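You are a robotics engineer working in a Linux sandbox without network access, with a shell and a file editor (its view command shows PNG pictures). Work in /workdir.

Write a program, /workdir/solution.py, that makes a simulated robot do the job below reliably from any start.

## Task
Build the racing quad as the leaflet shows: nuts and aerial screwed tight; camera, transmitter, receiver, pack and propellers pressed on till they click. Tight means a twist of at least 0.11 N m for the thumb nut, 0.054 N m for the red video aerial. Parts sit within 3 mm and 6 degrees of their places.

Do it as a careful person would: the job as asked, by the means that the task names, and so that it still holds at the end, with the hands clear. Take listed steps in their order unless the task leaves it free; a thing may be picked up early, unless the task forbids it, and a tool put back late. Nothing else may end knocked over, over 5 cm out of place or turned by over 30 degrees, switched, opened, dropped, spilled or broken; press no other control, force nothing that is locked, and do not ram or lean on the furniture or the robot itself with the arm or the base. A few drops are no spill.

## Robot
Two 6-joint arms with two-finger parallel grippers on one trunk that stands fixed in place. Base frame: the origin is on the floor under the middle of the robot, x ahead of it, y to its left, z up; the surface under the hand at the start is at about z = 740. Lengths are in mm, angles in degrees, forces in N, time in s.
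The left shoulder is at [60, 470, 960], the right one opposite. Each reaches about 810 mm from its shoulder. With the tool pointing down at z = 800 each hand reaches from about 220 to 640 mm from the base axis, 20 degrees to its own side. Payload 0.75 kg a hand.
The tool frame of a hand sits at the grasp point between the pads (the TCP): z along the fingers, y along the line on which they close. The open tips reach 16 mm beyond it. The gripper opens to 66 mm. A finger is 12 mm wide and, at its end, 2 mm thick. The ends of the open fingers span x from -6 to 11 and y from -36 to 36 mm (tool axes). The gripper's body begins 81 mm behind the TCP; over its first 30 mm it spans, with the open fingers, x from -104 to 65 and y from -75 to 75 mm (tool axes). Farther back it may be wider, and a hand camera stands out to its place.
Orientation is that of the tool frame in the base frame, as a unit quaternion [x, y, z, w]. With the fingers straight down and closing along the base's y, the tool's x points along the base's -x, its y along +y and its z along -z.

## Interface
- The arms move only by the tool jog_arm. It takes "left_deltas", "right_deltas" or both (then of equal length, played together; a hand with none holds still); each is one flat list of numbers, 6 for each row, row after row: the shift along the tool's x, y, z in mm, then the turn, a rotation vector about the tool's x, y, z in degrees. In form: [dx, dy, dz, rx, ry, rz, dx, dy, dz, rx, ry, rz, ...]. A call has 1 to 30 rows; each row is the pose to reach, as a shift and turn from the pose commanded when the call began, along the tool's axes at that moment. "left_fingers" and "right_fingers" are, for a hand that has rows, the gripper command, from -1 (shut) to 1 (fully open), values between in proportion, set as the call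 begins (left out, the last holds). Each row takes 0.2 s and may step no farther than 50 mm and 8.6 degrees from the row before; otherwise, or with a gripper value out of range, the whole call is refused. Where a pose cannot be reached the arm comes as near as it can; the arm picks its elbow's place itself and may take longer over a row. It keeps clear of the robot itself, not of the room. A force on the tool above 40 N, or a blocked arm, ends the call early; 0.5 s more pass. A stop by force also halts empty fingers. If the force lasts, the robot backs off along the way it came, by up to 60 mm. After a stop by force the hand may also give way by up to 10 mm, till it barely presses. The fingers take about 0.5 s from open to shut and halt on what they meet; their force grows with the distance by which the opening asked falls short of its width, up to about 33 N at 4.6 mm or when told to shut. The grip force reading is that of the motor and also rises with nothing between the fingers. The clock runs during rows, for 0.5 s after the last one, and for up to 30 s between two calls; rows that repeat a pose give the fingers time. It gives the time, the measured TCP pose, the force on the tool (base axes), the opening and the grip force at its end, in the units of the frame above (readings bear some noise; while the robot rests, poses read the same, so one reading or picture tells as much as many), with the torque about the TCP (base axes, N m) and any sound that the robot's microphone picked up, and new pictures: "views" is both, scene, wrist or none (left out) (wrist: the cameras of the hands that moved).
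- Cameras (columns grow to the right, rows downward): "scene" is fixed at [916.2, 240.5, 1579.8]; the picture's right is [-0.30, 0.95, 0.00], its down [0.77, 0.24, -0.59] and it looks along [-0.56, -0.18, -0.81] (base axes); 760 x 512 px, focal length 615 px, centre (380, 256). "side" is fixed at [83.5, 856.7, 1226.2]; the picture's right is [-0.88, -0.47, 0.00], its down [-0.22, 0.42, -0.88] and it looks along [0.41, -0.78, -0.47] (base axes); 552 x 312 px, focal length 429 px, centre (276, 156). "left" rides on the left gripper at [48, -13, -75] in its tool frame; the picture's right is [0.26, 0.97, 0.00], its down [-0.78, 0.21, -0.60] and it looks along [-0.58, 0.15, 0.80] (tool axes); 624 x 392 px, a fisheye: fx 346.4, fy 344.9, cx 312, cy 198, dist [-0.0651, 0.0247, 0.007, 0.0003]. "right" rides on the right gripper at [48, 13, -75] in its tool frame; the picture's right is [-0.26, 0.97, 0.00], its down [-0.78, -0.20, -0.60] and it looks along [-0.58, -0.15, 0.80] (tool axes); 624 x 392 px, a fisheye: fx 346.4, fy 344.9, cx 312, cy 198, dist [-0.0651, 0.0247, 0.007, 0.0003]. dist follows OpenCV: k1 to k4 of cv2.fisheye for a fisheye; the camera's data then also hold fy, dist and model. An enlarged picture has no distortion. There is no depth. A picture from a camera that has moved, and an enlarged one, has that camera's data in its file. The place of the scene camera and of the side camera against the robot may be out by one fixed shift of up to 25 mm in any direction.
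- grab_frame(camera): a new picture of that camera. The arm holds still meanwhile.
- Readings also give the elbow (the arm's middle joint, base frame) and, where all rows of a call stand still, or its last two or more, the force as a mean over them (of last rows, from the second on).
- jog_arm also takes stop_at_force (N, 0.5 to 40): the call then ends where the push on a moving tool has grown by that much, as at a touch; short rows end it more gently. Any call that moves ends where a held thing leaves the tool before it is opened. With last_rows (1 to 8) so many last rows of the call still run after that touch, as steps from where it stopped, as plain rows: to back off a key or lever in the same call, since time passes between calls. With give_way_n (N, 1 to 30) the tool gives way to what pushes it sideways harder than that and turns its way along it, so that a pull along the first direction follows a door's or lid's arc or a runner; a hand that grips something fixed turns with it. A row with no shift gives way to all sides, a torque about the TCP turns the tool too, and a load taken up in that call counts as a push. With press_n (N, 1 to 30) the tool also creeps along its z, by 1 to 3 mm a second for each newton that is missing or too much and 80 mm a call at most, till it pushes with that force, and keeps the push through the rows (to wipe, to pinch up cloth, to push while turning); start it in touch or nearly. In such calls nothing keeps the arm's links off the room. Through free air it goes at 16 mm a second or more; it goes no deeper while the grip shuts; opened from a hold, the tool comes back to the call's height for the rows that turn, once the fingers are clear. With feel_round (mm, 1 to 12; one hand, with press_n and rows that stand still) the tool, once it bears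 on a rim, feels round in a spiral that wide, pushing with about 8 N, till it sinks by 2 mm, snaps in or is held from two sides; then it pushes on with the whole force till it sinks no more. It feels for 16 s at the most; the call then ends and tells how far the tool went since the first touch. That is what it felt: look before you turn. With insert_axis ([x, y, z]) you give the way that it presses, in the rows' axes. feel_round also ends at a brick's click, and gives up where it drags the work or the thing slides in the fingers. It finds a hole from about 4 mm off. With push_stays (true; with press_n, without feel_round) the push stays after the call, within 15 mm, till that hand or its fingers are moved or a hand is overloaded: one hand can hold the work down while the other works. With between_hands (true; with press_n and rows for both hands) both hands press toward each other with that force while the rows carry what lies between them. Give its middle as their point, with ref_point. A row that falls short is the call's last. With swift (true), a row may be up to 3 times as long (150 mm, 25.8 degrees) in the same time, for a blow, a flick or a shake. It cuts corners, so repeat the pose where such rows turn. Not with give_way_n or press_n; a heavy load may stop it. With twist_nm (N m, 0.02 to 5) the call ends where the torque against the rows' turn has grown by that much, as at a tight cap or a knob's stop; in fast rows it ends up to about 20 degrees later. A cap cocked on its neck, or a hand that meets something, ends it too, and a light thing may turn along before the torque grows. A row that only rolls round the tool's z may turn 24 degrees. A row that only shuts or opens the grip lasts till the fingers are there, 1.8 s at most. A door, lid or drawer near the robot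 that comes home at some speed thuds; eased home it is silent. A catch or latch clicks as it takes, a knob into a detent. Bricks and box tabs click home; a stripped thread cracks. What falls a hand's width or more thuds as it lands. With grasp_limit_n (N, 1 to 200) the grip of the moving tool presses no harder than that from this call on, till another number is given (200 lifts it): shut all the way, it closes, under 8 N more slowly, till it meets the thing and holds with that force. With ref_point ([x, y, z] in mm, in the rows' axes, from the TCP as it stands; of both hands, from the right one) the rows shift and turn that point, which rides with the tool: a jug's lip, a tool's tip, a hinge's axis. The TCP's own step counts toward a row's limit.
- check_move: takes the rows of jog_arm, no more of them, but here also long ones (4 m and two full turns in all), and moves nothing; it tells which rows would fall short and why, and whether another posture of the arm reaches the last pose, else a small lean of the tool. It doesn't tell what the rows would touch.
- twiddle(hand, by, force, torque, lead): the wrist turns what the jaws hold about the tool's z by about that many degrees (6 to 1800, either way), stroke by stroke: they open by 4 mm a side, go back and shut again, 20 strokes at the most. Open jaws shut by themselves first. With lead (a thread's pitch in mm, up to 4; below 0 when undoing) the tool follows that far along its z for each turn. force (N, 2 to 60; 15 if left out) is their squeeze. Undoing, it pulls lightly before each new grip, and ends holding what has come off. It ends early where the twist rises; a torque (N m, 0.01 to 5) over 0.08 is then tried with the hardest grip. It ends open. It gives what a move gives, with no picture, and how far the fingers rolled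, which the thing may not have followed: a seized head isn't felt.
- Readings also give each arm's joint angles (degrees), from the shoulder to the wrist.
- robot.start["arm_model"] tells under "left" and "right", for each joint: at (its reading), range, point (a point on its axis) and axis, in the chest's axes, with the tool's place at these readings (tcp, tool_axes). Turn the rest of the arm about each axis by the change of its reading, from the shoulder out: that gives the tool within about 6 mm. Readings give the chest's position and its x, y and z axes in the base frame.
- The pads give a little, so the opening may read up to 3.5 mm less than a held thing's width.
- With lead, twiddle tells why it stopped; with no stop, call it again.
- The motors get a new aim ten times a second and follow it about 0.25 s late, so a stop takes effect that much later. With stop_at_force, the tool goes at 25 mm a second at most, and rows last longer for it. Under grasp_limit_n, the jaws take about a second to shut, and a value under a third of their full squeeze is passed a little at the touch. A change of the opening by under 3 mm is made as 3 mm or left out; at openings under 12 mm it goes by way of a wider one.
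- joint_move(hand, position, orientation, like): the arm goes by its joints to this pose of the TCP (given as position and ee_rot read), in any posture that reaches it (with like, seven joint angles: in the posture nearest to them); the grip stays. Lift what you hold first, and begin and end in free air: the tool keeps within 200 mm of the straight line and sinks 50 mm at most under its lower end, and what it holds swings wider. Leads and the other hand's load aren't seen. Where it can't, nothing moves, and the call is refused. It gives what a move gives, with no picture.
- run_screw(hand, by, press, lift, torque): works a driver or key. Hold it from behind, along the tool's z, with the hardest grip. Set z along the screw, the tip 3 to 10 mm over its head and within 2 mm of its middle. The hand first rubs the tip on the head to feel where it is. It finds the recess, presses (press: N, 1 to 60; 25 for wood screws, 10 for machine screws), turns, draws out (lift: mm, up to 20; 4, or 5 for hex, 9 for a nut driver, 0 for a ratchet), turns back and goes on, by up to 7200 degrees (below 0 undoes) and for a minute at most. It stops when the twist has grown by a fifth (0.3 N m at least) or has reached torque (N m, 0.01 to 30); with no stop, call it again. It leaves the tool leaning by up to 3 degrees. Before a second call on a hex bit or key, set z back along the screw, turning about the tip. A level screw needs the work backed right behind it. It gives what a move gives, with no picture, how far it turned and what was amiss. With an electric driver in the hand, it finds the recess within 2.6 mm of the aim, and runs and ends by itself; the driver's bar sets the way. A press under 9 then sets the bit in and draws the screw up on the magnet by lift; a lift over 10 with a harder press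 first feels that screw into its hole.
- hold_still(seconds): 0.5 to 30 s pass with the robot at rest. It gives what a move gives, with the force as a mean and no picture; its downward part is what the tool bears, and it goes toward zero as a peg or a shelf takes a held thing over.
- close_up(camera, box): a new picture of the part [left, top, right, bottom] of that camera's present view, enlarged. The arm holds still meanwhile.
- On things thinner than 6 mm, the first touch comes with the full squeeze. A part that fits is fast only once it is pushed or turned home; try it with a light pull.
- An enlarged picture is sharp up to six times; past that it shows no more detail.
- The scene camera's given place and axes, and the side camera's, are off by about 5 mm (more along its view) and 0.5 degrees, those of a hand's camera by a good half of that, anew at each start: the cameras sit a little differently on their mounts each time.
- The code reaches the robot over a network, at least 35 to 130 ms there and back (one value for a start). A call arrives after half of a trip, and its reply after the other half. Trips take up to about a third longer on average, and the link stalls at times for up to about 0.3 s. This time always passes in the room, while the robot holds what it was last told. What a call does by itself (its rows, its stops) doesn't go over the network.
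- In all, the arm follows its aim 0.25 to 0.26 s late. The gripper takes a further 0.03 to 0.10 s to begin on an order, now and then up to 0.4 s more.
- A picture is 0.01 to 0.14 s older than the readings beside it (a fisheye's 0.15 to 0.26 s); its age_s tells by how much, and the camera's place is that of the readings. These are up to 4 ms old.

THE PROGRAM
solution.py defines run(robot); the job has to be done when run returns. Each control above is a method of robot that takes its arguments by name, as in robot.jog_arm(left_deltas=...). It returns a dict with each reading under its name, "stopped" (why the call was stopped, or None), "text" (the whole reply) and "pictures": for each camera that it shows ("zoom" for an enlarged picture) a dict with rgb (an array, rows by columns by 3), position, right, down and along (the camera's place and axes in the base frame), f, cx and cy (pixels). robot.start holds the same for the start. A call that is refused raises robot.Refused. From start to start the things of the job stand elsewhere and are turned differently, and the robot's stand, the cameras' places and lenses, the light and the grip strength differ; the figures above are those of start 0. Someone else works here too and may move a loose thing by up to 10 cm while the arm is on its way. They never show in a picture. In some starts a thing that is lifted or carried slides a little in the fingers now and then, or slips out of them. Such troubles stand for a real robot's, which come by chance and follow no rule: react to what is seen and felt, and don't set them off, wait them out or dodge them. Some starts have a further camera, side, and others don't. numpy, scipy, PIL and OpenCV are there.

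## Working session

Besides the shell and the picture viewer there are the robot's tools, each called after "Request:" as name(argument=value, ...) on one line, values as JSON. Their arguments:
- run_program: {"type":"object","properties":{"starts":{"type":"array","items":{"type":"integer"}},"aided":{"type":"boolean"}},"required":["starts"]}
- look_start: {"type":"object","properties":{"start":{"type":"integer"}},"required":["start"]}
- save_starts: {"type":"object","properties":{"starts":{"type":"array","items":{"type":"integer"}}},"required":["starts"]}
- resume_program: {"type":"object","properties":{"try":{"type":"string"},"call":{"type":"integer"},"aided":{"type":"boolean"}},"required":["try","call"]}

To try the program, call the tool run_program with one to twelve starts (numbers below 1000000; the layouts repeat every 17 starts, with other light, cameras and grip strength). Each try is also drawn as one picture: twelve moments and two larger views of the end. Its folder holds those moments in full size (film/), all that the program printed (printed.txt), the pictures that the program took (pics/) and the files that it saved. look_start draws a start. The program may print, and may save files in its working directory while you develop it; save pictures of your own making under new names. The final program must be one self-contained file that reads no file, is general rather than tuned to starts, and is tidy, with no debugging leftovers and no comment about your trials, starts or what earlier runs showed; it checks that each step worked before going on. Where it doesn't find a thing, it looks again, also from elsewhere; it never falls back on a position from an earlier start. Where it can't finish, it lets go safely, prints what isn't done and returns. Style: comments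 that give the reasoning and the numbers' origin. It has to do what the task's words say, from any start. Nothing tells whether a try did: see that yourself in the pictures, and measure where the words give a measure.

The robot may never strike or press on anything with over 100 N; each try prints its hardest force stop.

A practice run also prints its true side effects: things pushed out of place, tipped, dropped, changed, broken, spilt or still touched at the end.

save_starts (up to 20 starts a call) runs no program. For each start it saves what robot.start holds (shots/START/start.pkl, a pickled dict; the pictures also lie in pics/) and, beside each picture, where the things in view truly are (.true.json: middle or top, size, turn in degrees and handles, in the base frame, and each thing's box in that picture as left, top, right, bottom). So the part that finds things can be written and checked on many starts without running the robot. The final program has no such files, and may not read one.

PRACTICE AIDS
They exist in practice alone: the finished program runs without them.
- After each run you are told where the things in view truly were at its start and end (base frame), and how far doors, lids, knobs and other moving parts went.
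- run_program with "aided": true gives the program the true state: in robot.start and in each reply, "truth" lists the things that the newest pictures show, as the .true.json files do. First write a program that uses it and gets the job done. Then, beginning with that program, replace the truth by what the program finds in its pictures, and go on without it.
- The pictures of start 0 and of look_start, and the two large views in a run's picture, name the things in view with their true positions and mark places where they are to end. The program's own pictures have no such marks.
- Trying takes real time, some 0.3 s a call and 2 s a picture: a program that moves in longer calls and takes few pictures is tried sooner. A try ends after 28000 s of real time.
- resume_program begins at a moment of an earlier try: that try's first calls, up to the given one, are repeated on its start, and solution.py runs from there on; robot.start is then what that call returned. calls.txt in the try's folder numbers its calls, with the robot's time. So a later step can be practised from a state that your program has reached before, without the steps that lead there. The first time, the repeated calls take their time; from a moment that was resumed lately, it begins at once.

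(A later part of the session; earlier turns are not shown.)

```bash
cd /workdir && cat src/n_build.py
```

```text
# ============================================================================
# The leaflet's steps.
# ============================================================================
def corners(x, y):
    return [(0, 0, 0)] + [(sx * x, sy * y, 0) for sx, sy in SIGNS]


class Builder(Fixer):
    """Takes the steps in their order, and gets each part to its seat by whatever legs it needs."""

    def __init__(self, robot):
        super().__init__(robot)
        self.to_do = []
        # A refused call, or a sum that fails for want of edges or of reach, need not end the build.
        self.mishaps = (robot.Refused, ValueError, IndexError, cv2.error)

    def seats(self):
        """The seats in the leaflet's order; a host is mounted before the parts that go on it.

        The rear propellers come first, since the front ones cover the place where parts change hands.
        """
        base = Seat(BASE, None, EYE, "lay", 0)
        base.part = self.bench.base
        arms = [Seat(MOTOR_ARM, base, pose(rot(Z, heading((sx, sy))), (sx * STACK, sy * STACK, 0)), "lay", 27,
                     keys=[(0, 0, 0), (18.5, 0, 0)]) for sx, sy in SIGNS]
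        top = Seat(TOP, base, shift(0, 0, POST_TOP), "lay", 12, keys=corners(POST_X, POST_Y))
        video = Seat(TRANSMITTER, base, shift(TAIL_SEAT, 0, 0), "click", 7, 1, corners(11, 12))
        return [
            *arms,
            Seat(CONTROLLER, base, shift(0, 0, 5), "lay", 22, keys=corners(STACK, STACK)),
            Seat(FLIGHT, base, shift(0, 0, 14), "lay", 13, keys=corners(STACK, STACK)),
            video,
            Seat(CAMERA, base, shift(NOSE_SEAT, 0, 0), "click", 6, 1, corners(9.5, 9.5)),
            top,
            *(Seat(NUT, top, shift(sx * POST_X, sy * POST_Y, 3), "screw", 9, 4.5) for sx, sy in SIGNS),
            Seat(RECEIVER, top, shift(-50, 0, 3), "click", 5, 1.5, corners(4, 4)),
            Seat(PACK, top, shift(4, 0, 3), "click", 9, 6.8, corners(24, 17), 1.0),
            Seat(AERIAL, video, shift(SOCKET, 0, 20), "screw", 7, 2.8),
            *(Seat(PURPLE if sx == sy else GREEN, arm, shift(MOTOR, 0, 22.1), "click", 8.1, 2)
              for (sx, sy), arm in zip(SIGNS[::-1], arms[::-1]))]

    def drop_off(self, arm):
        """Get rid of a part that cannot go where it was meant to, or note that it has slipped out."""
        thing = arm.held
        if arm.holding:
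            arm.rise(20)
            home, thing.T = thing.T, arm.tool @ arm.in_hand
            spots = np.r_[free_spots(self.bench, thing, self.arms, False), home[None]]
            if not thing.kind.turns:
                spots = (spots[:, None] @ pose(spin(2, np.arange(0, 360, 20)))).reshape(-1, 4, 4)
            tools = spots @ inv(arm.in_hand)
            costs = awkwardness(arm, tools) + np.linalg.norm(tools[:, :3, 3] - arm.tool[:3, 3], axis=1) / 200 \
                + self.bench.relief(thing).crowding(shift(0, 0, 3) @ tools, np.full(len(tools), arm.held_width), 1)
            if np.isfinite(costs).any() and self.set_down(arm, tools[costs.argmin()]):
                return
        thing.T = arm.tool @ arm.in_hand
        self.bench.lose(thing)
        arm.held = None
        arm.fingers(OPEN)
        arm.rise(30)

    def locate(self, thing):
        """Make sure where a loose part is, searching for it if need be."""
        for _ in range(3):
            if thing.T is None and not self.search(thing):
                return False
            if self.inspect(thing):
                return True
        return False

    def make_room(self, thing, seat, depth):
        """With no way for a part, move the neighbour without which there would be one."""
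        places = [thing.centre] + ([apply(seat.host.T, seat.at[:3, 3])] if seat else [])
        others = sorted((other for other in self.bench.loose() if other is not thing),
                        key=lambda other: min(norm(other.centre - place) for place in places) - other.shape.radius)
        blockers = [other for other in others[:4] if plan(self.bench, self.arms, thing, seat, [other])]
        return depth < 2 and any(self.bring(other, depth=depth + 1) for other in blockers or others[:1 - depth])

    def carry(self, thing, seat, leg):
        """One leg of a part's way.  True if it has arrived, False if it is part of the way, None after a mishap."""
        note(what='leg', kind=thing.kind.name, seat=bool(seat), side=leg.arm.side, cost=leg.cost, direct=leg.direct)
        if not self.pick(thing, leg):
            return None
        arm, grip = leg.arm, thing.kind.grips.tools[leg.grip]
        if seat and leg.direct:
            seat.left = None
        if self.mount(arm, seat, leg.goal) if seat and leg.direct else self.set_down(arm, leg.goal @ grip):
            return leg.direct
        if arm.holding:
            thing.failed.append(grip)
        self.drop_off(arm)
        return None

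    def confirm(self, thing, seat, clicked):
        """Make sure that a part is on its seat, screwing it down if it is of that kind."""
        if seat.way == "screw":
            seat.left = THREADS[thing.kind].degrees if seat.left is None else seat.left
            return self.fasten(thing, seat)
        seat.done = clicked or self.check(thing, seat)
        return seat.done

    def bring(self, thing, seat=None, anew=False, depth=0):
        """Take a part to a seat, or with no seat to a place aside; if 'anew', even one that is on its seat."""
        troubles, unseen, stuck = 0, 0, 0
        for k in range(24):
            if troubles > 9 or unseen > 2 or stuck > 2:
                break
            try:
                if seat:
                    self.uncover(thing, unseen)
                    if troubles or seat.host.kind is not BASE and not k:
                        self.sight(seat)
                if not self.locate(thing):
                    unseen += 1
                    continue
                # A part that slipped out over its seat may have fallen into place.
                clicks, arrived = self.clicks, seat and not anew and seat.holds(thing.T)
                if not arrived:
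                    leg = plan(self.bench, self.arms, thing, seat) or tumble(self.bench, self.arms, thing)
                    if not leg:
                        note(what='noplan', kind=thing.kind.name)
                        stuck += 1 if self.make_room(thing, seat, depth) else 2
                        continue
                    arrived, anew = self.carry(thing, seat, leg), False
                if arrived and (not seat or self.confirm(thing, seat, seat.way == "click" and self.clicks > clicks)):
                    if seat:
                        thing.seat, seat.part = seat, thing
                    return True
                anew = bool(arrived) and seat.way == "screw" and seat.left is None
                troubles += arrived is not False
            except self.mishaps as error:
                print("A move with the", thing.kind.name, "failed:", repr(error))
                note(what='error', trace=__import__('traceback').format_exc())
                troubles += 3
                self.free_hands()
        return False

    def free_hands(self):
        for arm in self.arms:
            if arm.held:
                self.drop_off(arm)

    def clear_site(self):
        """Move the loose parts that lie where a motor arm is to go, or that the growing quad would shut in."""
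        bench = self.bench
        quad = [bench.base] + [Thing(seat.kind, seat.place) for seat in self.to_do]
        bench.site = bench.footprint(quad[1:5]).maps[16] > 0
        for thing in bench.loose():
            turn = max(k for k, part in enumerate(quad) if part.kind is thing.kind)
            if thing.T is not None:
                now, then = (first_grips(self.arms, thing, Relief(bench.heights(quad[:k])))[1].min() for k in (1, turn))
                if then > now + RELAY or bench.site.take(Relief.cells(apply(thing.T, thing.shape.edge_points))).any():
                    self.bring(thing)

    def hand_over(self):
        """The top plate is too large to change hands beside the motor arms; if it has to, it does so before them."""
        seat = next(seat for seat in self.to_do if seat.kind is TOP)
        for top in [thing for thing in self.bench.loose() if thing.kind is TOP]:
            relief = self.bench.relief(top)
            last = grip_costs(self.arms, TOP, seat.goals(), relief, 0.5).min((0, 2))
            if (first_grips(self.arms, top, relief)[1].min((0, 2)) + last).min() > 3 * RELAY:
                top.taker = self.arms[last.argmin()]
                self.bring(top)
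                top.taker = None

    def uncover(self, thing, sought):
        """Move what lies on a part.  One that is nowhere to be seen may be under the top plate."""
        bench = self.bench
        for other in sorted(bench.loose(), key=lambda other: -other.shape.radius):
            if other is thing or other.kind not in (TOP, PACK, MOTOR_ARM, CONTROLLER, FLIGHT):
                continue
            if thing.T is None:
                covers = other.kind is TOP and (sought or thing.fresh and other.T[2, 2] < 0.9995)
            else:
                over = Relief(bench.heights([other])).maps[2]
                points = apply(thing.T, thing.shape.face_points)
                covers = (over.take(Relief.cells(points)) > points[:, 2].max()).mean() > 0.12
            if covers:
                place = other.T
                if self.bring(other) and thing.T is None:
                    thing.last = place
                return

    def choose(self, seat):
        """Of the loose parts of the seat's kind, the one that is easiest to bring."""
        parts = [thing for thing in self.bench.things if thing.kind is seat.kind and not thing.seat]
        seen = [thing for thing in parts if thing.T is not None]
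        if len(seen) < 2:
            return (seen or parts)[0]
        legs = [plan(self.bench, self.arms, thing, seat) for thing in seen]
        return seen[int(np.argmin([leg.cost if leg else np.inf for leg in legs]))]

    def fill(self, seat):
        """Do one seat.  False if its part is not on it, so that nothing more can be built on."""
        thing, pops = self.choose(seat), self.pops
        self.due = self.clicks + (seat.way == "click")
        for attempt in range(3):
            thing.seat = None
            if not self.bring(thing, seat, attempt > 0):
                return False
            if self.latch(seat, self.pops > pops):
                return True
            # A part that stays high under the fingertips' push is taken off and put on anew.
            if seat.way != "click" or self.check(thing, seat) and seat.misses(thing.T, seat.nearest(thing.T))[0, 2] < 0.8:
                break
        seat.done = False
        return True

    def build(self):
        if self.begin():
            self.to_do = self.seats()
            self.clear_site()
            self.hand_over()
            all(self.fill(seat) for seat in self.to_do)

    def leave(self):
        """Set down what is held, and take the hands away."""
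        self.free_hands()
        for arm in self.arms:
            self.park(arm)


def run(robot):
    builder = Builder(robot)
    for step in (builder.build, builder.leave):
        try:
            step()
        except builder.mishaps as error:
            print("Broken off:", repr(error))
    undone = [seat.name for seat in builder.to_do if not seat.done] if builder.to_do else ["everything"]
    print("Not done: " + ", ".join(undone) if undone else "The quad is built.")
```

```bash
cd /workdir && cat src/k_plan.py src/j_bench.py
```

```text
# ============================================================================
# Planning.  A part often cannot go to its seat in one grip: it lies on its
# side, or only the other arm reaches the seat.  So the cheapest chain of grips
# is sought, with the part set down on bare mat in between.
# ============================================================================
Plan = collections.namedtuple("Plan", "cost arm grip start goal direct")
RELAY = 3.0                             # the cost of one more setting down


def awkwardness(arm, tools):
    """A cost for each pose of the tool; infinite where the arm cannot be there, and 40 mm higher."""
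    q = arm.calibration.joints(tools, 0)
    room = np.minimum(leeway(q), leeway(arm.calibration.joints(shift(0, 0, 40) @ tools, 0)) + 2)
    lean = np.degrees(np.arccos(np.clip(-tools[..., 2, 2], -1, 1)))
    dip = np.degrees(np.arccos(np.clip(-(tools[..., :3, :3] @ arm.mount[:3, 2])[..., 2], -1, 1)))
    # A nearly straight elbow or wrist moves coarsely, and a camera that looks along the bench sees little.
    cost = (lean / 40) ** 2 + (dip / 70) ** 4 + (np.maximum(36 - q[..., 2] + CRANK, 0) / 12) ** 2 \
        + (np.maximum(35 - q[..., 4], 0) / 15) ** 2 + (np.maximum(15 - room, 0) / 12) ** 2
    return np.where(room > 4, cost, np.inf)


def grip_costs(arms, kind, poses, relief, slack=3.0, slope=0.45):
    """The cost of each grip (last index) for each arm (middle index) on a part in each of these poses.

    The open fingers need 'slack' mm each, and the line on which they close may rise by 'slope'.
    """
    grips = kind.grips
    costs = np.full((len(poses), len(arms), len(grips.tools)), np.inf)
    down = np.einsum("ki,gij->kgj", poses[:, 2, :3], grips.tools[:, :3, :3])
    usable = (down[..., 2] < -0.6) & (np.abs(down[..., 1]) < slope) & np.isfinite(grips.costs)
    k, g = np.nonzero(usable)
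    tools = poses[k] @ grips.tools[g]
    each = np.stack([awkwardness(arm, tools) for arm in arms], 1) + (grips.costs[g] + 5 * down[k, g, 1] ** 2)[:, None]
    reached = np.nonzero(np.isfinite(each).any(1))[0]
    for part in np.array_split(reached, len(reached) // 300 + 1):
        each[part] += relief.crowding(tools[part], grips.widths[g[part]], slack)[:, None]
    costs[k, :, g] = each
    return costs


def free_spots(bench, thing, arms, aside, uneven=False):
    """Poses on bare mat in which to set a part down: for each turn, the best for both arms and for either.

    A part that is to stay 'aside' keeps off the quad's site, and if it can, out of the strip that the quad fills.
    If 'uneven' ground will do, it may also lie on the rests that other parts have left.
    """
    kind, poses = thing.kind, []
    heights = bench.heights(bench.known(thing))
    free = bench.bare & (heights <= MAT)
    if uneven:
        free |= (Relief(bench.ground).maps[16] > MAT) & (heights == bench.heights([])) & (np.abs(heights - MAT - 6) < 7)
    free &= ~(bench.site & aside)
    room = cv2.distanceTransform(cv2.morphologyEx(free.astype(np.uint8), cv2.MORPH_OPEN, np.ones((5, 5), np.uint8)),
                                 cv2.DIST_L2, 3)
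    places = np.stack(np.meshgrid(*(m + np.arange(-h, h, 12) for m, h in zip(bench.middle, MAT_HALF)), [MAT]), -1)
    places = places.reshape(-1, 3)
    far = np.array([np.linalg.norm(places - arm.shoulder, axis=1) for arm in arms])
    wishes = np.array([np.maximum(far.max(0), 540)] + [np.abs(d - 480) + 0.3 * far.max(0) for d in far])
    wishes += 6 * aside * np.maximum(145 + kind.shape.radius / 2 - np.abs(places[:, 1] - bench.middle[1]), 0)
    # Set down upright, or lying as it does, or on a flat side.
    rests = [rest for rest in kind.rests if rest[2, 2] > 0.99
             or kind is not AERIAL and np.abs(rest[2, :3]).max() > 0.98 and rest[2, 2] > -0.5]
    lying = kind.grounded(kind.settled(thing.T, 0)[:3, :3])
    rests += [lying] * all(angle(rest[2, :3], lying[2, :3]) > 8 for rest in rests)
    points = np.r_[kind.shape.edge_points[:60], kind.shape.face_points[:40]]
    for rest in rests:
        for turn in range(0, 360, 20) if kind.turns or rest[2, 2] < 0.99 else (0,):
            T = pose(rot(Z, turn)) @ rest
            least = room.take(Relief.cells(places[:, None] + apply(T, points))).min(1)
            # The strip that both arms reach may be so small that room to spare has to count for little.
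            for k, roomy, count in ((0, 3, 3), (0, 0.3, 2 * (not aside)), (1, 3, 1), (2, 3, 1)):
                worth = np.where(least > 9, roomy * np.minimum(least, 35) - wishes[k], -np.inf)
                for _ in range(count):
                    best = worth.argmax()
                    if np.isfinite(worth[best]):
                        poses.append(shift(places[best] + 12 * uneven * Z) @ T)
                        worth[np.linalg.norm(places - places[best], axis=1) < 90] = -np.inf
    return np.reshape(poses, (-1, 4, 4))


def first_grips(arms, thing, relief):
    """The poses that a lying part may have once the fingers have shut on it, and the grips' costs for each.

    Fingers that close askew turn a loose part into line with them: about the vertical
    if it has the room, and a tall part also about a level axis.
    """
    kind, T = thing.kind, thing.T
    turns = [(Z, a) for a in ((0,) if kind in (NUT, AERIAL, PURPLE, GREEN) else (0, -14, 14, -28, 28))]
    tips = [(X, 0)] + [(axis, a) for axis in T[:3, :3].T if abs(axis[2]) < 0.5 for a in (-20, 20)] * (kind is PACK)
    centre, points = apply(T, kind.balance), kind.shape.edge_points[:300]
    least = min(relief.over(apply(T, points), 2), 0) - 1
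    turns = [turn for turn in turns if relief.over(apply(about(centre, rot(*turn)) @ T, points), 2) > least]
    starts = np.array([about(centre, rot(*turn) @ rot(*tip)) @ T for turn in turns for tip in tips])
    extras = np.array([(turn[1] ** 2 + tip[1] ** 2) / 100 for turn in turns for tip in tips])
    return starts, grip_costs(arms, kind, starts, relief) + extras[:, None, None]


def plan(bench, arms, thing, seat=None, without=()):
    """The first leg of the cheapest way to a seat, or with none to a place aside.

    If there is no other way, the fingertips may just touch down as they take the part, or it may go on uneven ground.
    """
    heights = bench.heights(bench.known(thing, *without))
    relief = Relief(heights)
    for uneven in (False,) if seat else (False, True):
        goals = seat.goals() if seat else free_spots(bench, thing, arms, True, uneven)
        if thing.taker and not seat and len(goals):
            goals = goals[grip_costs([thing.taker], thing.kind, goals, relief).min((1, 2)) < 1.5]
        for around in (relief, Relief(heights - 2)):
            leg = first_leg(bench, arms, thing, goals, not seat, relief, around)
            if leg:
                return leg
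    return None


def first_leg(bench, arms, thing, goals, aside, relief, around):
    kind, grips = thing.kind, thing.kind.grips
    starts, firsts = first_grips(arms, thing, around)
    first = firsts.min(0)
    for tool in thing.failed:
        first += 2.5 * (np.abs(grips.tools[:, :3, :3] - tool[:3, :3]).max((1, 2)) < 0.25)
    last = grip_costs(arms, kind, goals, relief, 3.0 if aside else 0.5)
    if not np.isfinite(first).any() or not np.isfinite(last).any():
        return None
    # The grip at the seat counts most, since that is where precision is needed.
    last *= 1 if aside else 1.5
    ahead = last.min(0)
    if (first + ahead).min() < first.min() + ahead.min() + RELAY:
        spots = np.zeros((0, 4, 4))
    else:
        spots = free_spots(bench, thing, arms, False)
    take = grip_costs(arms, kind, spots, relief)
    # Let go up to 20 degrees short of lying flat, a part drops the rest of the way.
    shorts = [(grips.rolled(k), 0.5 * k * k) for k in ((-2, -1, 0, 1, 2) if kind is not AERIAL else (0,))]
    leave = np.min([take[..., index] + cost for index, cost in shorts], 0)
    via = np.full((len(spots) + 1, *ahead.shape), np.inf)
    for _ in range(3):
        via[:-1] = leave + RELAY + (take + np.minimum(ahead, via.min(0))).min((1, 2))[:, None, None]
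    total = first + np.minimum(ahead, via.min(0))
    if not np.isfinite(total).any():
        return None
    a, g = np.unravel_index(total.argmin(), total.shape)
    start = starts[firsts[:, a, g].argmin()]
    if ahead[a, g] <= via[:, a, g].min():
        return Plan(total[a, g], arms[a], g, start, goals[last[:, a, g].argmin()], True)
    k = via[:, a, g].argmin()
    index = min(shorts, key=lambda short: take[k, a, short[0][g]] + short[1])[0]
    return Plan(total[a, g], arms[a], g, start, spots[k] @ grips.tools[index[g]] @ inv(grips.tools[g]), False)


def tumble(bench, arms, thing):
    """A leg for a part that no chain of grips sets upright: let go as nearly upright as can be, it falls the rest."""
    kind, relief = thing.kind, bench.relief(thing)
    first = grip_costs(arms, kind, thing.T[None], relief)[0]
    spots = free_spots(bench, thing, arms, False)
    spots = spots[spots[:, 2, 2] > 0.99][::4]
    for tilt in range(20, int(angle(thing.T[2, :3], Z)) - 30, 10) if len(spots) else ():
        tilted = [kind.grounded(rot(axis, tilt)) for axis in (X, Y, -X, -Y)]
        poses = (spots[:, None] @ inv(kind.rests[0]) @ tilted).reshape(-1, 4, 4)
        total = first + grip_costs(arms, kind, shift(0, 0, 2) @ poses, relief, 3.0, 0.8)
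        if np.isfinite(total).any():
            k, a, g = np.unravel_index(total.argmin(), total.shape)
            return Plan(total[k, a, g], arms[a], g, thing.T, poses[k], False)
    return None


# ============================================================================
# What lies on the bench, and how much room it leaves a hand.
# ============================================================================
MAT_HALF = np.array([150.0, 390.0])     # the jig is in the middle of the mat
LEAFLET = 172.0                         # this far behind the jig's middle it rises, leaning away at 45 degrees


class Thing:
    """A part: its pose (None while it is not known) and, once it is mounted, its seat."""

    def __init__(self, kind, T=None):
        self.kind, self.shape, self.T, self.seat = kind, kind.shape, T, None
        self.last = shift(0, 0, -999)   # where it was when it went missing
        self.fresh = True               # it still lies where it was first seen
        self.failed = []                # grips that did not work
        self.taker = None               # the arm that must be able to reach it where it is put aside

    @property
    def centre(self):
        return apply(self.T, self.shape.centre)


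def skin(solids, step):
    """Points about a step apart all over the sides of four-sided solids."""
    points = []
    for solid in solids:
        for face in solid.faces:
            a, b, c, d = solid.vertices[list(face)]
            u, v = (np.linspace(0, 1, int(max(norm(p), norm(q)) / step) + 2)[:, None]
                    for p, q in ((b - a, c - d), (d - a, c - b)))
            points.append(((1 - v[:, None]) * (a + u * (b - a)) + v[:, None] * (d + u * (c - d))).reshape(-1, 3))
    return np.unique(np.concatenate(points).round(1), axis=0)


FINGER_SKIN = np.r_[skin(FINGERS[1].solids[:1], 5.5), skin(FINGERS[1].solids[1:], 11)]
BODY_SKIN = skin([Solid("black", rect(*box[:4]), *box[4:]) for box in BODY_BOXES], 22)
SLACK = 5.0                             # each open finger stands this far off the part


class Relief:
    """The height of everything, on a 1 mm grid, with its outlines grown by several margins."""

    LOW, HIGH = np.array([0, -660]), np.array([900, 660])
    MARGINS = (2, 4, 7, 16)

    def __init__(self, heights):
        self.maps = {}
        for k in range(1, self.MARGINS[-1] + 1):
            heights = cv2.dilate(heights, cv2.getStructuringElement(cv2.MORPH_CROSS if k % 2 else cv2.MORPH_RECT, (3, 3)))
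            if k in self.MARGINS:
                self.maps[k] = heights

    @classmethod
    def cells(cls, points):
        size = cls.HIGH - cls.LOW
        x, y = (np.clip(points[..., k] + (0.5 - cls.LOW[k]), 0, size[k] - 1).astype(np.int32) for k in (0, 1))
        return x * size[1] + y

    def over(self, points, margin):
        """The least height of each set of points over the relief."""
        return (points[..., 2] - self.maps[margin].take(self.cells(points))).min(-1)

    def finger_room(self, tools, openings, margins=(2,)):
        """The least height of the fingers over the relief, for each pose and each margin."""
        local = FINGER_SKIN + np.minimum(openings, OPEN)[:, None, None] / 2 * Y
        local = np.concatenate([local, local * (1, -1, 1)], 1).astype(np.float32)
        points = local @ np.swapaxes(tools[:, :3, :3], 1, 2).astype(np.float32) + tools[:, None, :3, 3].astype(np.float32)
        cells = self.cells(points)
        return [(points[..., 2] - self.maps[margin].take(cells)).min(-1) for margin in margins]

    def crowding(self, tools, widths, least):
        """A cost for each pose of a hand round so wide a part; infinite without room for the least slack."""
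        cost = np.full(len(tools), np.inf)
        body = apply(tools.astype(np.float32), BODY_SKIN)
        free = np.nonzero(self.over(body, 7) > 3)[0]
        tight = self.finger_room(tools[free], widths[free] + 2 * least)[0]
        free, tight = free[tight > 0.8], tight[tight > 0.8]
        wide = np.array(self.finger_room(tools[free], widths[free] + 2 * SLACK, self.MARGINS[:3]))
        cost[free] = 0.6 * np.maximum(2 - tight, 0) + (1.5, 1, 0.4) @ (wide < 0.5) \
            + 0.1 * np.clip(12 - self.over(body[free], 16), 0, 12)
        return cost

    def opening(self, tool, width, least):
        """How wide to open round a part: by the full slack if there is room."""
        openings = np.minimum(width + 2 * np.linspace(SLACK, least, 4), OPEN)
        clear = self.finger_room(np.array([tool] * 4), openings)[0] > 0.5
        return float(openings[clear.argmax() if clear.any() else -1])

    def passes(self, tools, width, load=None):
        """For each pose, whether a hand and the points that it carries are well clear of everything."""
        fingers = FINGER_SKIN + width / 2 * Y
        points = np.r_[BODY_SKIN, fingers, fingers * (1, -1, 1), np.zeros((0, 3)) if load is None else load]
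        return self.over(apply(tools, points), 16) > 14


class Bench:
    """The base plate in its jig, the parts, and the fixed things around them."""

    def __init__(self, middle, base=None):
        self.base = Thing(BASE, base)
        self.things = [Thing(kind) for kind in KIT]
        self.middle = np.array(middle)
        places = np.dstack(np.meshgrid(*map(np.arange, Relief.LOW, Relief.HIGH), indexing="ij"))
        x, y = np.moveaxis(places, -1, 0)
        self.ground = np.where(self.on_mat(places), MAT, TABLE).astype(np.float32)
        behind = (x > self.middle[0] + LEAFLET) & (np.abs(y - self.middle[1]) < 220)
        self.ground[behind] += x[behind] - self.middle[0] - LEAFLET + 5
        # The robot's own platform, and the column of each arm.
        self.ground[x < 165] = 865
        self.ground[np.hypot(x - 60, np.abs(y) - 470) < 105] = 1000
        self.bare = self.on_mat(places)
        self.strange, self.site = np.zeros_like(self.bare), np.zeros_like(self.bare)

    def on_mat(self, points):
        return (np.abs(points[..., :2] - self.middle) < MAT_HALF).all(-1)

    @property
    def box(self):
        """Where parts may lie: from the table's near edge to the leaflet, and 80 mm past the mat's ends."""
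        return self.middle - (215, MAT_HALF[1] + 80), self.middle + (LEAFLET, MAT_HALF[1] + 80)

    def known(self, *but):
        return [thing for thing in [self.base] + self.things if thing.T is not None and thing not in but]

    def loose(self):
        return [thing for thing in self.things if thing.T is not None and not thing.seat]

    def lose(self, thing):
        thing.last, thing.T, thing.seat, thing.fresh = thing.T, None, None, False

    def move(self, thing, T):
        """Give a thing a new pose, and take along what is mounted on it."""
        for other in self.things:
            if other.seat and other.seat.host is thing:
                self.move(other, T @ inv(thing.T) @ other.T)
        thing.T = T

    def correct(self, host, T):
        """Take a new measure of a mounted part.  The top plate has no play to speak of, so it tells for the whole quad."""
        root = self.base if host.kind is TOP else host
        self.move(root, T @ inv(host.T) @ root.T)

    def others(self, *but):
        return [(thing.shape, thing.T) for thing in self.known(*but)]

    def heights(self, things):
        heights = np.where(self.strange, np.maximum(self.ground, MAT + 12), self.ground)
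        for thing in things:
            points = apply(thing.T, np.r_[thing.shape.face_points, thing.shape.edge_points])
            np.maximum.at(heights.reshape(-1), Relief.cells(points), points[:, 2])
        return heights

    def footprint(self, things):
        """How far these things stand out from the ground."""
        return Relief(self.heights(things) - self.heights([]))

    def relief(self, *but):
        return Relief(self.heights(self.known(*but)))

    def floor(self, kind, T):
        """The highest ground under a part on the mat."""
        return max(MAT, self.heights([]).take(Relief.cells(apply(T, kind.shape.face_points))).max())

    def rested(self, kind, T, within):
        """The pose laid flat on the mat or the table, if no corner has to move more than so much for it."""
        corners = apply(T, kind.shape.vertices)
        flat = kind.settled(T, MAT if self.on_mat(apply(T, kind.balance)) else TABLE)
        return flat if np.linalg.norm(apply(flat, kind.shape.vertices) - corners, axis=1).max() < within else T

    def vacate(self, thing):
        """A part has left its place: the mat is bare there, unless the part stood on a rest or a pin."""
        under = self.footprint([thing])
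        if thing.kind is AERIAL and thing.fresh or thing.T[2, 2] > 0.998 and thing.T[2, 3] > MAT + 5 and thing.fresh:
            self.ground[under.maps[2] > 0] = thing.T[2, 3] + (0 if thing.kind in (MOTOR_ARM, TOP) else 10)
        else:
            self.bare |= (under.maps[16] > 0) & (self.ground == MAT)
        thing.fresh = False

    def note_clutter(self, pictures):
        """Whatever is seen on the mat and is no part is a rest or a pin, up to 12 mm high."""
        volume = Volume(pictures, *self.box, self.on_mat, self.others(), MAT + 12)
        back = np.c_[np.eye(2)[::-1], Relief.LOW - volume.low[:2]] / volume.STEP[0]
        bare, seen, wood = (cv2.warpAffine(
            volume.level(z, channel)[1], back, self.ground.shape[::-1], flags=cv2.INTER_LINEAR | cv2.WARP_INVERSE_MAP)
            for z, channel in ((MAT, -2), (MAT, -1), (MAT + 7, HUES.index("wood"))))
        inner = cv2.erode(self.bare.astype(np.uint8), np.ones((17, 17), np.uint8)) > 0
        parts = self.footprint(self.known())
        self.ground[inner & (wood > 0.5) & (parts.maps[2] == 0)] = MAT + 8
        self.strange = inner & (seen > 0.6) & (bare < 0.55 * seen) & (parts.maps[16] == 0)
        # A part that lies on the mat itself hides bare mat, even if someone else takes it away.
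        lying = [thing for thing in self.loose() if thing.kind is not AERIAL
                 and apply(thing.T, thing.shape.vertices)[:, 2].min() < MAT + 2]
        self.bare &= (bare > 0.45) | (self.footprint(lying).maps[16] > 0) & (self.ground == MAT)

    def note_pins(self, points):
        self.strange.reshape(-1)[Relief.cells(points)] = True

    def explain(self, thing):
        """A part that is found late may be what was taken for clutter."""
        self.strange &= self.footprint([thing]).maps[16] == 0
```

```bash
cd /workdir && cat src/mm_fix.py src/i_kit.py; cat /tmp/h.py; cat /tmp/d43.py; cat /tmp/r.py
```

```text
# ============================================================================
# Screwing, and pushing home with the fingertips.
# ============================================================================
# Where the pads take hold (height and width), their opening, the degrees from the thread's start to its seat, the degrees from
# flat to flat, the twist that counts as a load, and the squeeze while it runs and at the end.
# The nut is tightened till the hardest grip rides over its corners, and the aerial till 15 N slip on its head,
# which takes twice the twist asked for.
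Thread = collections.namedtuple("Thread", "height width opening degrees facet load running tightening")
THREADS = {NUT: Thread(8.6, 13.8, 23, 2150, 45, 0.2, 15, 200), AERIAL: Thread(63, 18, 34, 1440, 5, 0.07, 13, 15)}
LEAD = 0.7 / 360                        # mm a degree, on both threads
TIPS = np.array([(x, y, 16.0) for x in FINGER_CUTS[0][1:3] for y in (-1, 1)])
# The hand's height wanders by 3 mm, enough to lift the light quad out of its jig; so it bears down while it turns.
BEARING = 7.0
# Points on each part's top to push on.  The transmitter's lie beside the aerial, the best one first.
CROWNS = {CAMERA: [(-4, 0, 24)], RECEIVER: [(0, 0, 13)], PACK: [(0, 0, 26)], PURPLE: [(0, 0, 8.9)], GREEN: [(0, 0, 8.9)],
          TRANSMITTER: [(x, side * y, 13.9) for x, y in ((2.5, 9), (5, 9.2), (7.5, 9.2)) for side in (-1, 1)]}


class Fixer(Hands):
    """Makes parts fast that stand on their seats."""

    due = 0                             # how many clips should hold by now

    def stroke(self, thing, centre, longest):
        """The arm, the first pose and the degrees of the best clockwise stroke round an upright axis.

        The far threads are out of reach with the fingers straight down.  There the hand leans,
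        and the whole arm carries it round the axis.
        """
        thread, leans, turns = THREADS[thing.kind], np.arange(-45, 46, 5), np.arange(0, -360, -5)
        R = spin(2, turns) @ spin(1, leans)[:, None] @ DOWN
        # For long strokes an upright hand has the part on its last joint's very axis, so that no other joint moves.
        # That is near the pads' edge, and a tight part would roll out there.
        on_axis = ((leans == 0) & (longest > 180))[:, None, None, None]
        relief, choices = self.bench.relief(thing), []
        for arm in self.arms:
            tools = np.where(on_axis, pose(R, centre - R @ (PAD * Z)) @ arm.calibration.flange,
                             pose(R, centre - R @ PAD)).reshape(-1, 4, 4)
            cost = awkwardness(arm, tools)
            free = cost < 9
            free[free] = np.isfinite(relief.crowding(tools[free], np.full(free.sum(), thread.width), 2))
            grid = free.reshape(R.shape[:2])
            degrees = 5 * np.cumprod([np.roll(grid, -k, 1) for k in range(longest // 5 + 1)], 0).sum(0) - 5
            # Shutting pads turn a nut on to its next flat, so a stroke may end a little short of one.
            gain = (degrees + 0.25 * thread.facet) // thread.facet * thread.facet
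            worth = (gain * (1 + on_axis[..., 0, 0]) - 1.5 * np.abs(leans)[:, None]).ravel() \
                - 2 * np.where(free, cost, np.inf)
            best = worth.argmax()
            choices.append((worth[best] - 15 * (arm in self.parked), arm, tools[best],
                            min(degrees.ravel()[best], gain.ravel()[best])))
        return max(choices, key=lambda choice: choice[0])[1:]

    def screw(self, thing, seat, careful):
        """Turn a part on its thread, stroke by stroke, counting the degrees that are left.

        It runs freely till 90 degrees or so are left.  Then it goes on carefully, in steps of 15 degrees, and
        lets go as soon as the pads slip, for they would drag the quad.  True once three grips have slipped at once.
        """
        thread = THREADS[thing.kind]
        centre = apply(seat.host.T, seat.at[:3, 3]) + thread.height * Z
        arm, tool, stroke = self.stroke(thing, centre, 90 if careful else 315)
        pad, opening = apply(inv(tool), centre), thread.opening
        # Where the last joint alone does the turning, it can go faster without pulling at the quad.
        rolls = bool(stroke > 180 and angle(tool[:3, 2], -Z) < 4)
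        note(what='stroke', side=arm.side, lean=angle(tool[:3, 2], -Z), degrees=stroke)

        def poses(first, last, apart=6):
            """The tool every so many degrees at most, sinking with the thread."""
            turns = np.linspace(first, last, int(abs(last - first) / (apart + 0.01)) + 2)
            heights = LEAD * np.maximum(seat.left - np.maximum(turns - first, 0), 0)
            R = spin(2, -turns)
            return pose(R, centre + heights[:, None] * Z - R @ centre) @ tool

        if stroke < 30 or not self.travel(arm, arm.above(poses(0, 0)[0], pad), opening):
            return False
        self.snap(arm, centre, 60, seat.host)
        turned, slips, arm.held_width, end = 0, 0, thread.width, -400 if careful else 105
        while arm.settle(poses(turned, turned)[0], pad, 1.5, 3):
            arm.fingers(0, grasp_limit_n=thread.tightening if careful else thread.running)
            miss = apply(arm.tool, pad) - apply(poses(turned, turned)[0], pad)
            first, narrowest, slipped = turned, arm.width, False
            while turned < stroke and arm.holding and not slipped and not arm.reply["stopped"]:
                step = min(15 if careful else (seat.left - 60) // thread.facet * thread.facet, stroke - turned)
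                path = shift(0, 0, min(miss[2], 0)) @ poses(turned, turned + step, 15 if rolls else 6)
                arm.swing(arm.joints(path, tool), pad, BEARING, swift=rolls)
                turned, narrowest = turned + step, min(narrowest, arm.width)
                seat.left -= step if careful else round(step / thread.facet) * thread.facet
                # Riding over a nut's corner forces the fingers apart, by up to 1 mm.
                slipped = arm.width > narrowest + 0.35 or arm.twist > -tool[2, 2] * thread.load
                note(what='turn', left=seat.left, step=step, twist=arm.twist / -tool[2, 2], width=arm.width, force=arm.force, miss=miss,
                     off=apply(arm.tool, pad) - centre - LEAD * max(seat.left, 0) * Z, slipped=slipped, slips=slips)
                if not careful:
                    break
            slips = (slips * (turned - first <= 45) + 1) * (careful and slipped and seat.left < 0)
            gripped = arm.holding and not arm.reply["stopped"]
            arm.let_go(opening)
            if not gripped or slips >= 3 or seat.left <= end:
                break
            # After a slip the next grip begins where the flats lie against the pads.
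            again = (turned - 15) % thread.facet if careful and slipped and stroke > 70 else 0
            back = arm.joints(shift(0, 0, 20) @ poses(turned, again), tool)
            arm.follow([*back[:-1], arm.above(poses(again, again)[0], pad)], rest=0, swift=True)
            turned = again
        arm.let_go(opening, grasp_limit_n=200)
        arm.rise(35)
        thing.T = shift(0, 0, LEAD * max(seat.left, 0)) @ seat.nearest(thing.T)
        return slips >= 3 if careful else seat.left <= end

    def fasten(self, thing, seat):
        """Screw a part down tight.  False if it is not on its thread."""
        for _ in range(4):
            seat.done = (seat.left <= 105 or self.screw(thing, seat, False)) and self.screw(thing, seat, True)
            if seat.done:
                break
            self.sight(seat)
            if not self.check(thing, seat):
                return False
            if seat.left <= -400:
                # The count has run out.  A part that has not sunk has missed its thread; else the count was off.
                height = seat.misses(thing.T, seat.nearest(thing.T))[0, 2]
                if height > seat.rests - 0.5:
                    seat.left = None
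                    return False
                seat.left = max(height - 1.3, 0) / LEAD
        return True

    def bed(self, aerial):
        """Press the aerial down by its head, and let go while still bearing on it."""
        thread = THREADS[AERIAL]
        centre = apply(aerial.T, thread.height * Z)
        arm, tool, stroke = self.stroke(aerial, centre, 0)
        if stroke >= 0 and self.travel(arm, arm.above(tool, PAD), thread.opening):
            self.snap(arm, centre, 60, aerial.seat.host)
            if arm.settle(tool, PAD, 0.6, 4):
                arm.fingers(0)
                self.press(arm, PAD, 23, BEARING)
                arm.let_go(thread.opening)
            arm.rise(40)

    def riders(self, thing):
        return [other for other in self.bench.things if other.seat and other.seat.host is thing]

    def pushes(self, thing, crown):
        """Poses of the shut fingers whose lowest tip is on this point of a part: the tips, and each arm's costs."""
        turn, lean, roll = (a.ravel() for a in np.meshgrid(
            np.arange(0, 360, 15), (0, 12, 22, 32, 42, 50), np.arange(0, 360, 30)))
        R = spin(2, turn) @ spin(1, lean) @ spin(2, roll) @ DOWN
        shares = np.exp(-(R[:, 2] @ TIPS.T) / 0.5)
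        touch = shares @ TIPS / shares.sum(1, keepdims=True)
        tools = pose(R, apply(thing.T, crown) - (R @ touch[..., None])[..., 0])
        costs = np.array([awkwardness(arm, tools) + 0.5 * (arm in self.parked) for arm in self.arms])
        near = costs.min(0) < costs.min() + 5
        tools, touch, costs = tools[near], touch[near], costs[:, near]
        # The fingers pass under the aerial's head, which a relief cannot tell.
        riders = self.riders(thing)
        costs += self.bench.relief(*riders).crowding(shift(0, 0, 2.5) @ tools, np.zeros(len(tools)), 0)
        for rider, k in itertools.product(riders, np.nonzero(np.isfinite(costs).any(0))[0]):
            points = apply(inv(shift(0, 0, 3.5) @ tools[k]) @ rider.T, rider.shape.edge_points)
            room = min(finger.depth(points).min() for finger in FINGERS.values())
            costs[:, k] += 1.5 * max(3 - room, 0) if room > 1 else np.inf
        return tools, touch, costs

    def push(self, thing, attempt):
        """Press on a part's top with the shut fingers; each attempt holds the hand a little otherwise."""
        choices, rng = [], np.random.default_rng(attempt)
        for crown in CROWNS[thing.kind]:
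            tools, touch, costs = self.pushes(thing, crown)
            costs += 0.3 * norm(crown[:2]) + 0.5 * attempt * rng.random(len(tools))
            if np.isfinite(costs).any():
                a, k = np.unravel_index(costs.argmin(), costs.shape)
                choices.append((costs[a, k], self.arms[a], tools[k], touch[k]))
        if not choices:
            return
        arm, tool, touch = min(choices, key=lambda choice: choice[0])[1:]
        point, hover, aside = apply(tool, touch), shift(0, 0, 3.5) @ tool, -30 * tool[:2, 2]
        if not self.travel(arm, arm.above(hover, touch, aside), 22):
            return
        self.snap(arm, point, 70, thing)
        arm.fingers(0)
        if arm.settle(hover, touch, 0.8, 4, aside):
            arm.creep((point - apply(arm.tool, touch) - Z) * Z)
            self.press(arm, touch, 23 if self.riders(thing) else 32)
        arm.rise(45, -tool[:3, 2])

    @property
    def clicks(self):
        return sum(arm.clicks for arm in self.arms)

    @property
    def pops(self):
        return sum(arm.pops for arm in self.arms)

    def latch(self, seat, popped):
        """Push parts home till as many clips hold as are due: this seat's part, then after a pop those around it.

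        The aerial is a long lever on the transmitter, whose clip mostly lets go while the aerial is screwed on.
        Only a push on the aerial is central enough to bed it again, and only one on its own top makes it click.
        """
        clipped = [thing for thing in self.bench.things if thing.seat and thing.seat.way == "click"]
        clipped.sort(key=lambda thing: norm(thing.centre - seat.part.centre))
        first, levered = clipped[:1], [thing for thing in clipped if self.riders(thing)]
        order = 5 * first if seat.kind is AERIAL else first + 2 * popped * levered + 2 * first
        for attempt, thing in enumerate(order + popped * clipped[1:]):
            for aerial in self.riders(thing) * (self.clicks < self.due):
                self.bed(aerial)
            if self.clicks < self.due:
                self.push(thing, attempt)
                note(what='push', clicks=self.clicks, due=self.due)
        return self.clicks >= self.due


# ============================================================================
# The parts, and where each may be gripped.
# ============================================================================
FINGERS = {side: finger(side) for side in (-1, 1)}
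PAD = np.array([2.5, 0, 12.0])          # the middle of what touches: 4 mm behind the tips, in the tool's frame


class Grips:
    """All the ways to hold a shape: poses of the tool in the shape's frame, widths and costs.

    A row names the middle between two faces, their axis, their distance and a cost.
    The axis None stands for every diameter of something that is round about z.
    Each grip comes once more 2 mm shallower, for where the tips would meet the ground.
    """

    STEP = 10

    def __init__(self, shape, rows):
        tools, extras = [], []
        for (centre, axis, width, cost), shallow in itertools.product(rows, (0, 1)):
            for y in spin(2, np.arange(10 * shallow, 360, 20)) @ Y if axis is None else (axis, -axis):
                z = np.array([rot(y, a) @ (X if y[2] else Z) for a in range(5 * shallow, 360, self.STEP)])
                R = np.stack([np.cross(y, z), np.tile(y, (len(z), 1)), z], -1)
                tools.append(pose(R, centre - R @ (PAD + 2 * shallow * Z)))
                extras += [(width, cost + 0.6 * shallow)] * len(z)
        self.tools, (self.widths, self.costs) = np.concatenate(tools), np.array(extras, float).T
        points = np.r_[shape.face_points[:250], shape.vertices]
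        self.costs[self._pinched(apply(inv(self.tools), points), self.widths[:, None])] = np.inf

    @staticmethod
    def _pinched(points, widths):
        """Whether the fingers would close on something other than the faces, or the body meet the part."""
        x, y, z = np.moveaxis(points, -1, 0)
        cuts = np.array(FINGER_CUTS[::-1]).T
        x0, x1, y0 = (np.interp(z, cuts[0], column) for column in cuts[1:4])
        return ((z < 17) & (x > x0 - 1) & (x < x1 + 1) & (np.abs(y) - widths / 2 > y0 + 1.2) | (z < -55)).any(1)

    def rolled(self, steps):
        """For each grip, the index of the one that comes in so many steps farther round its axis."""
        count, index = 360 // self.STEP, np.arange(len(self.tools))
        return index - index % count + (index + steps) % count


BASE = Kind("base plate", base_plate(), "red", (0, 0, -3))
MOTOR_ARM = Kind("motor arm", motor_arm(), "red", (80, 0, 9), grips=[
    ((36, 0, 3), Y, 13.1, 0), ((62, 0, 3), Y, 13.1, 0.2), ((72, 0, 3), Y, 13.1, 0.4),
    ((MOTOR, 0, 16), None, 24.1, 1.5), ((62, 0, 3), Z, 6.5, 2)])
CONTROLLER = Kind("speed controller", speed_controller(), "green", (2, 0, 4.5), grips=[
    ((0, 0, 6), Y, 42, 0), ((6, 0, 5.5), X, 54, 1.5)])
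FLIGHT = Kind("flight controller", flight_controller(), "blue", (0, 0, 4.5), grips=[
    ((0, 0, 6), Y, 42.2, 0), ((0, 0, 5.5), X, 42, 1.5)])
CAMERA = Kind("camera", nose_camera(), "red", (-1, 0, 12), grips=[
    ((0, 0, 18), Y, 19, 0), ((0, 0, 12), Y, 19, 0.1), ((-4.45, 0, 15), X, 27.9, 0.6), ((0, 0, 12), Z, 24, 0.3)])
TRANSMITTER = Kind("transmitter", transmitter(), "gold", (0.5, 0, 8), grips=[
    ((0, 0, 11), Y, 24, 0), ((0, 0, 11), X, 22.2, 0), ((0, 0, 8), Y, 24, 0.1), ((0, 0, 8), X, 22.2, 0.1),
    ((SOCKET, 0, 23.5), None, 5.8, 2.5)])
TOP = Kind("top plate", top_plate(), "orange", (0, 0, 2), grips=[
    ((4, 0, 9.5), Y, 41.2, 0), ((0, 0, 2), Y, 56.2, 1), ((-12, 0, 9.5), Y, 41.2, 0.5), ((20, 0, 9.5), Y, 41.2, 0.5)])
NUT = Kind("thumb nut", thumb_nut(), "gold", (0, 0, 5.525), 0, True, grips=[((0, 0, 6.8), None, 13.8, 0)], least=0.57)
PACK = Kind("pack", race_pack(), "yellow", (0.5, 0, 13), grips=[
    ((0, 0, 18), Y, 34, 0), ((-16, 0, 18), Y, 34, 1), ((16, 0, 18), Y, 34, 1), ((0, 0, 13), Y, 34, 0.3),
    ((0, 0, 13), Z, 26, 0.3)])
RECEIVER = Kind("receiver", receiver(), "cream", (0, 0, 6), 4, grips=[((0, 0, 8), X, 22, 0), ((0, 0, 8), Y, 22, 0)])
AERIAL = Kind("aerial", aerial(), "red", (0, 0, 36), 0, grips=[((0, 0, 63), None, 18, 0)])
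# Its head hides its foot from a camera that looks along it, within 16 degrees.
AERIAL.grips.costs += 8 * (AERIAL.grips.tools[:, 2, :3] @ unit((48, 0, -75) - PAD) > np.cos(np.radians(16)))
PURPLE, GREEN = (Kind(colour + " propeller", propeller(colour, pitch), colour, (0, 0, 4.45), 2, True,
                      grips=[((0, 0, 6.3), X, 12.8, 0), ((0, 0, 4.45), Z, 8.9, 2)])
                 for colour, pitch in (("purple", -21), ("green", 21)))
KIT = [TOP, PACK, AERIAL, FLIGHT, CONTROLLER, CAMERA, TRANSMITTER, RECEIVER] + 2 * [PURPLE, GREEN] \
    + 4 * [MOTOR_ARM, NUT]


exec(open('/workdir/dev/ck.py').read())
Thing.taker=None
for s in sys.argv[1:]:
    b,seats=load('028_start'+s,1);seat=seats[8];top=next(t for t in b.bench.things if t.kind is TOP);bench=b.bench
    relief=bench.relief(top);last=grip_costs(b.arms,TOP,seat.goals(),relief,.5).min((0,2));first=first_grips(b.arms,top,relief)[1].min((0,2));print(s,'L',int(s)%17,first,last)
    if (first+last).min()>9:
      top.taker=b.arms[last.argmin()]
      for sd in (None,seat):
        for _ in range(4):
            l=plan(bench,b.arms,top,sd);print('   ',l and (l.cost.round(1),l.arm.side,l.goal[:3,3].round(),round(heading(l.goal[:3,0])),l.direct))
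            if not l: break
            bench.vacate(top);top.T=TOP.settled(l.goal,MAT) if not (sd and l.direct) else top.T
            if l.direct: break
exec(open('/workdir/dev/ck.py').read())
for run,k in (('028_start43',554),('028_start49',452)):
 for clear in (0,1):
  b,seats=load(run,k);seat=seats[8];thing=next(t for t in b.bench.things if t.kind is TOP);bench=b.bench
  m=(bench.middle-Relief.LOW).astype(int);bench.bare[m[0]-80:m[0]+10,m[1]+70:m[1]+160]|=bool(clear)
  for _ in range(4):
    t=time.time();l=plan(bench,b.arms,thing,seat);print(clear,l and (l.cost.round(1),l.arm.side,l.goal[:3,3].round(),round(heading(l.goal[:3,0])),l.direct),round(time.time()-t))
    if not l or l.direct: break
    bench.vacate(thing);thing.T=TOP.settled(l.goal,MAT)
"""every kind in every rest: is there a way?"""
exec(open('/workdir/dev/ck.py').read())
Thing.taker=None
b,seats=load('028_start40',1405);bench=b.bench
for i in map(int,sys.argv[1:]):
    seat=seats[i];th=seat.part;kind=th.kind;T0=th.T
    gone=[s.part for s in seats[i+1:]];saved=[t.T for t in gone]
    for t in gone: t.T=None
    out=[]
    for rest in kind.rests:
        th.T=shift(bench.middle[0]-20,bench.middle[1]+(190 if i<9 else -175),MAT)@pose(rot(Z,35))@rest;th.fresh=False;th.seat=None;th.failed=[];way=''
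        for k in range(5):
            l=plan(bench,b.arms,th,seat);tb=False
            if not l: l=tumble(bench,b.arms,th);tb=True
            if not l: way+='X';break
            way+='T' if tb else 'D' if l.direct else 'r'
            if l.direct: break
            th.T=kind.settled(l.goal,MAT)
        out.append(f'{rest[2,:3].round(1).tolist()}{way}'.replace(' ','').replace('.0',''))
    print(kind.name,*out,flush=True);th.T=T0;th.seat=seat
    for t,T in zip(gone,saved): t.T=T
```

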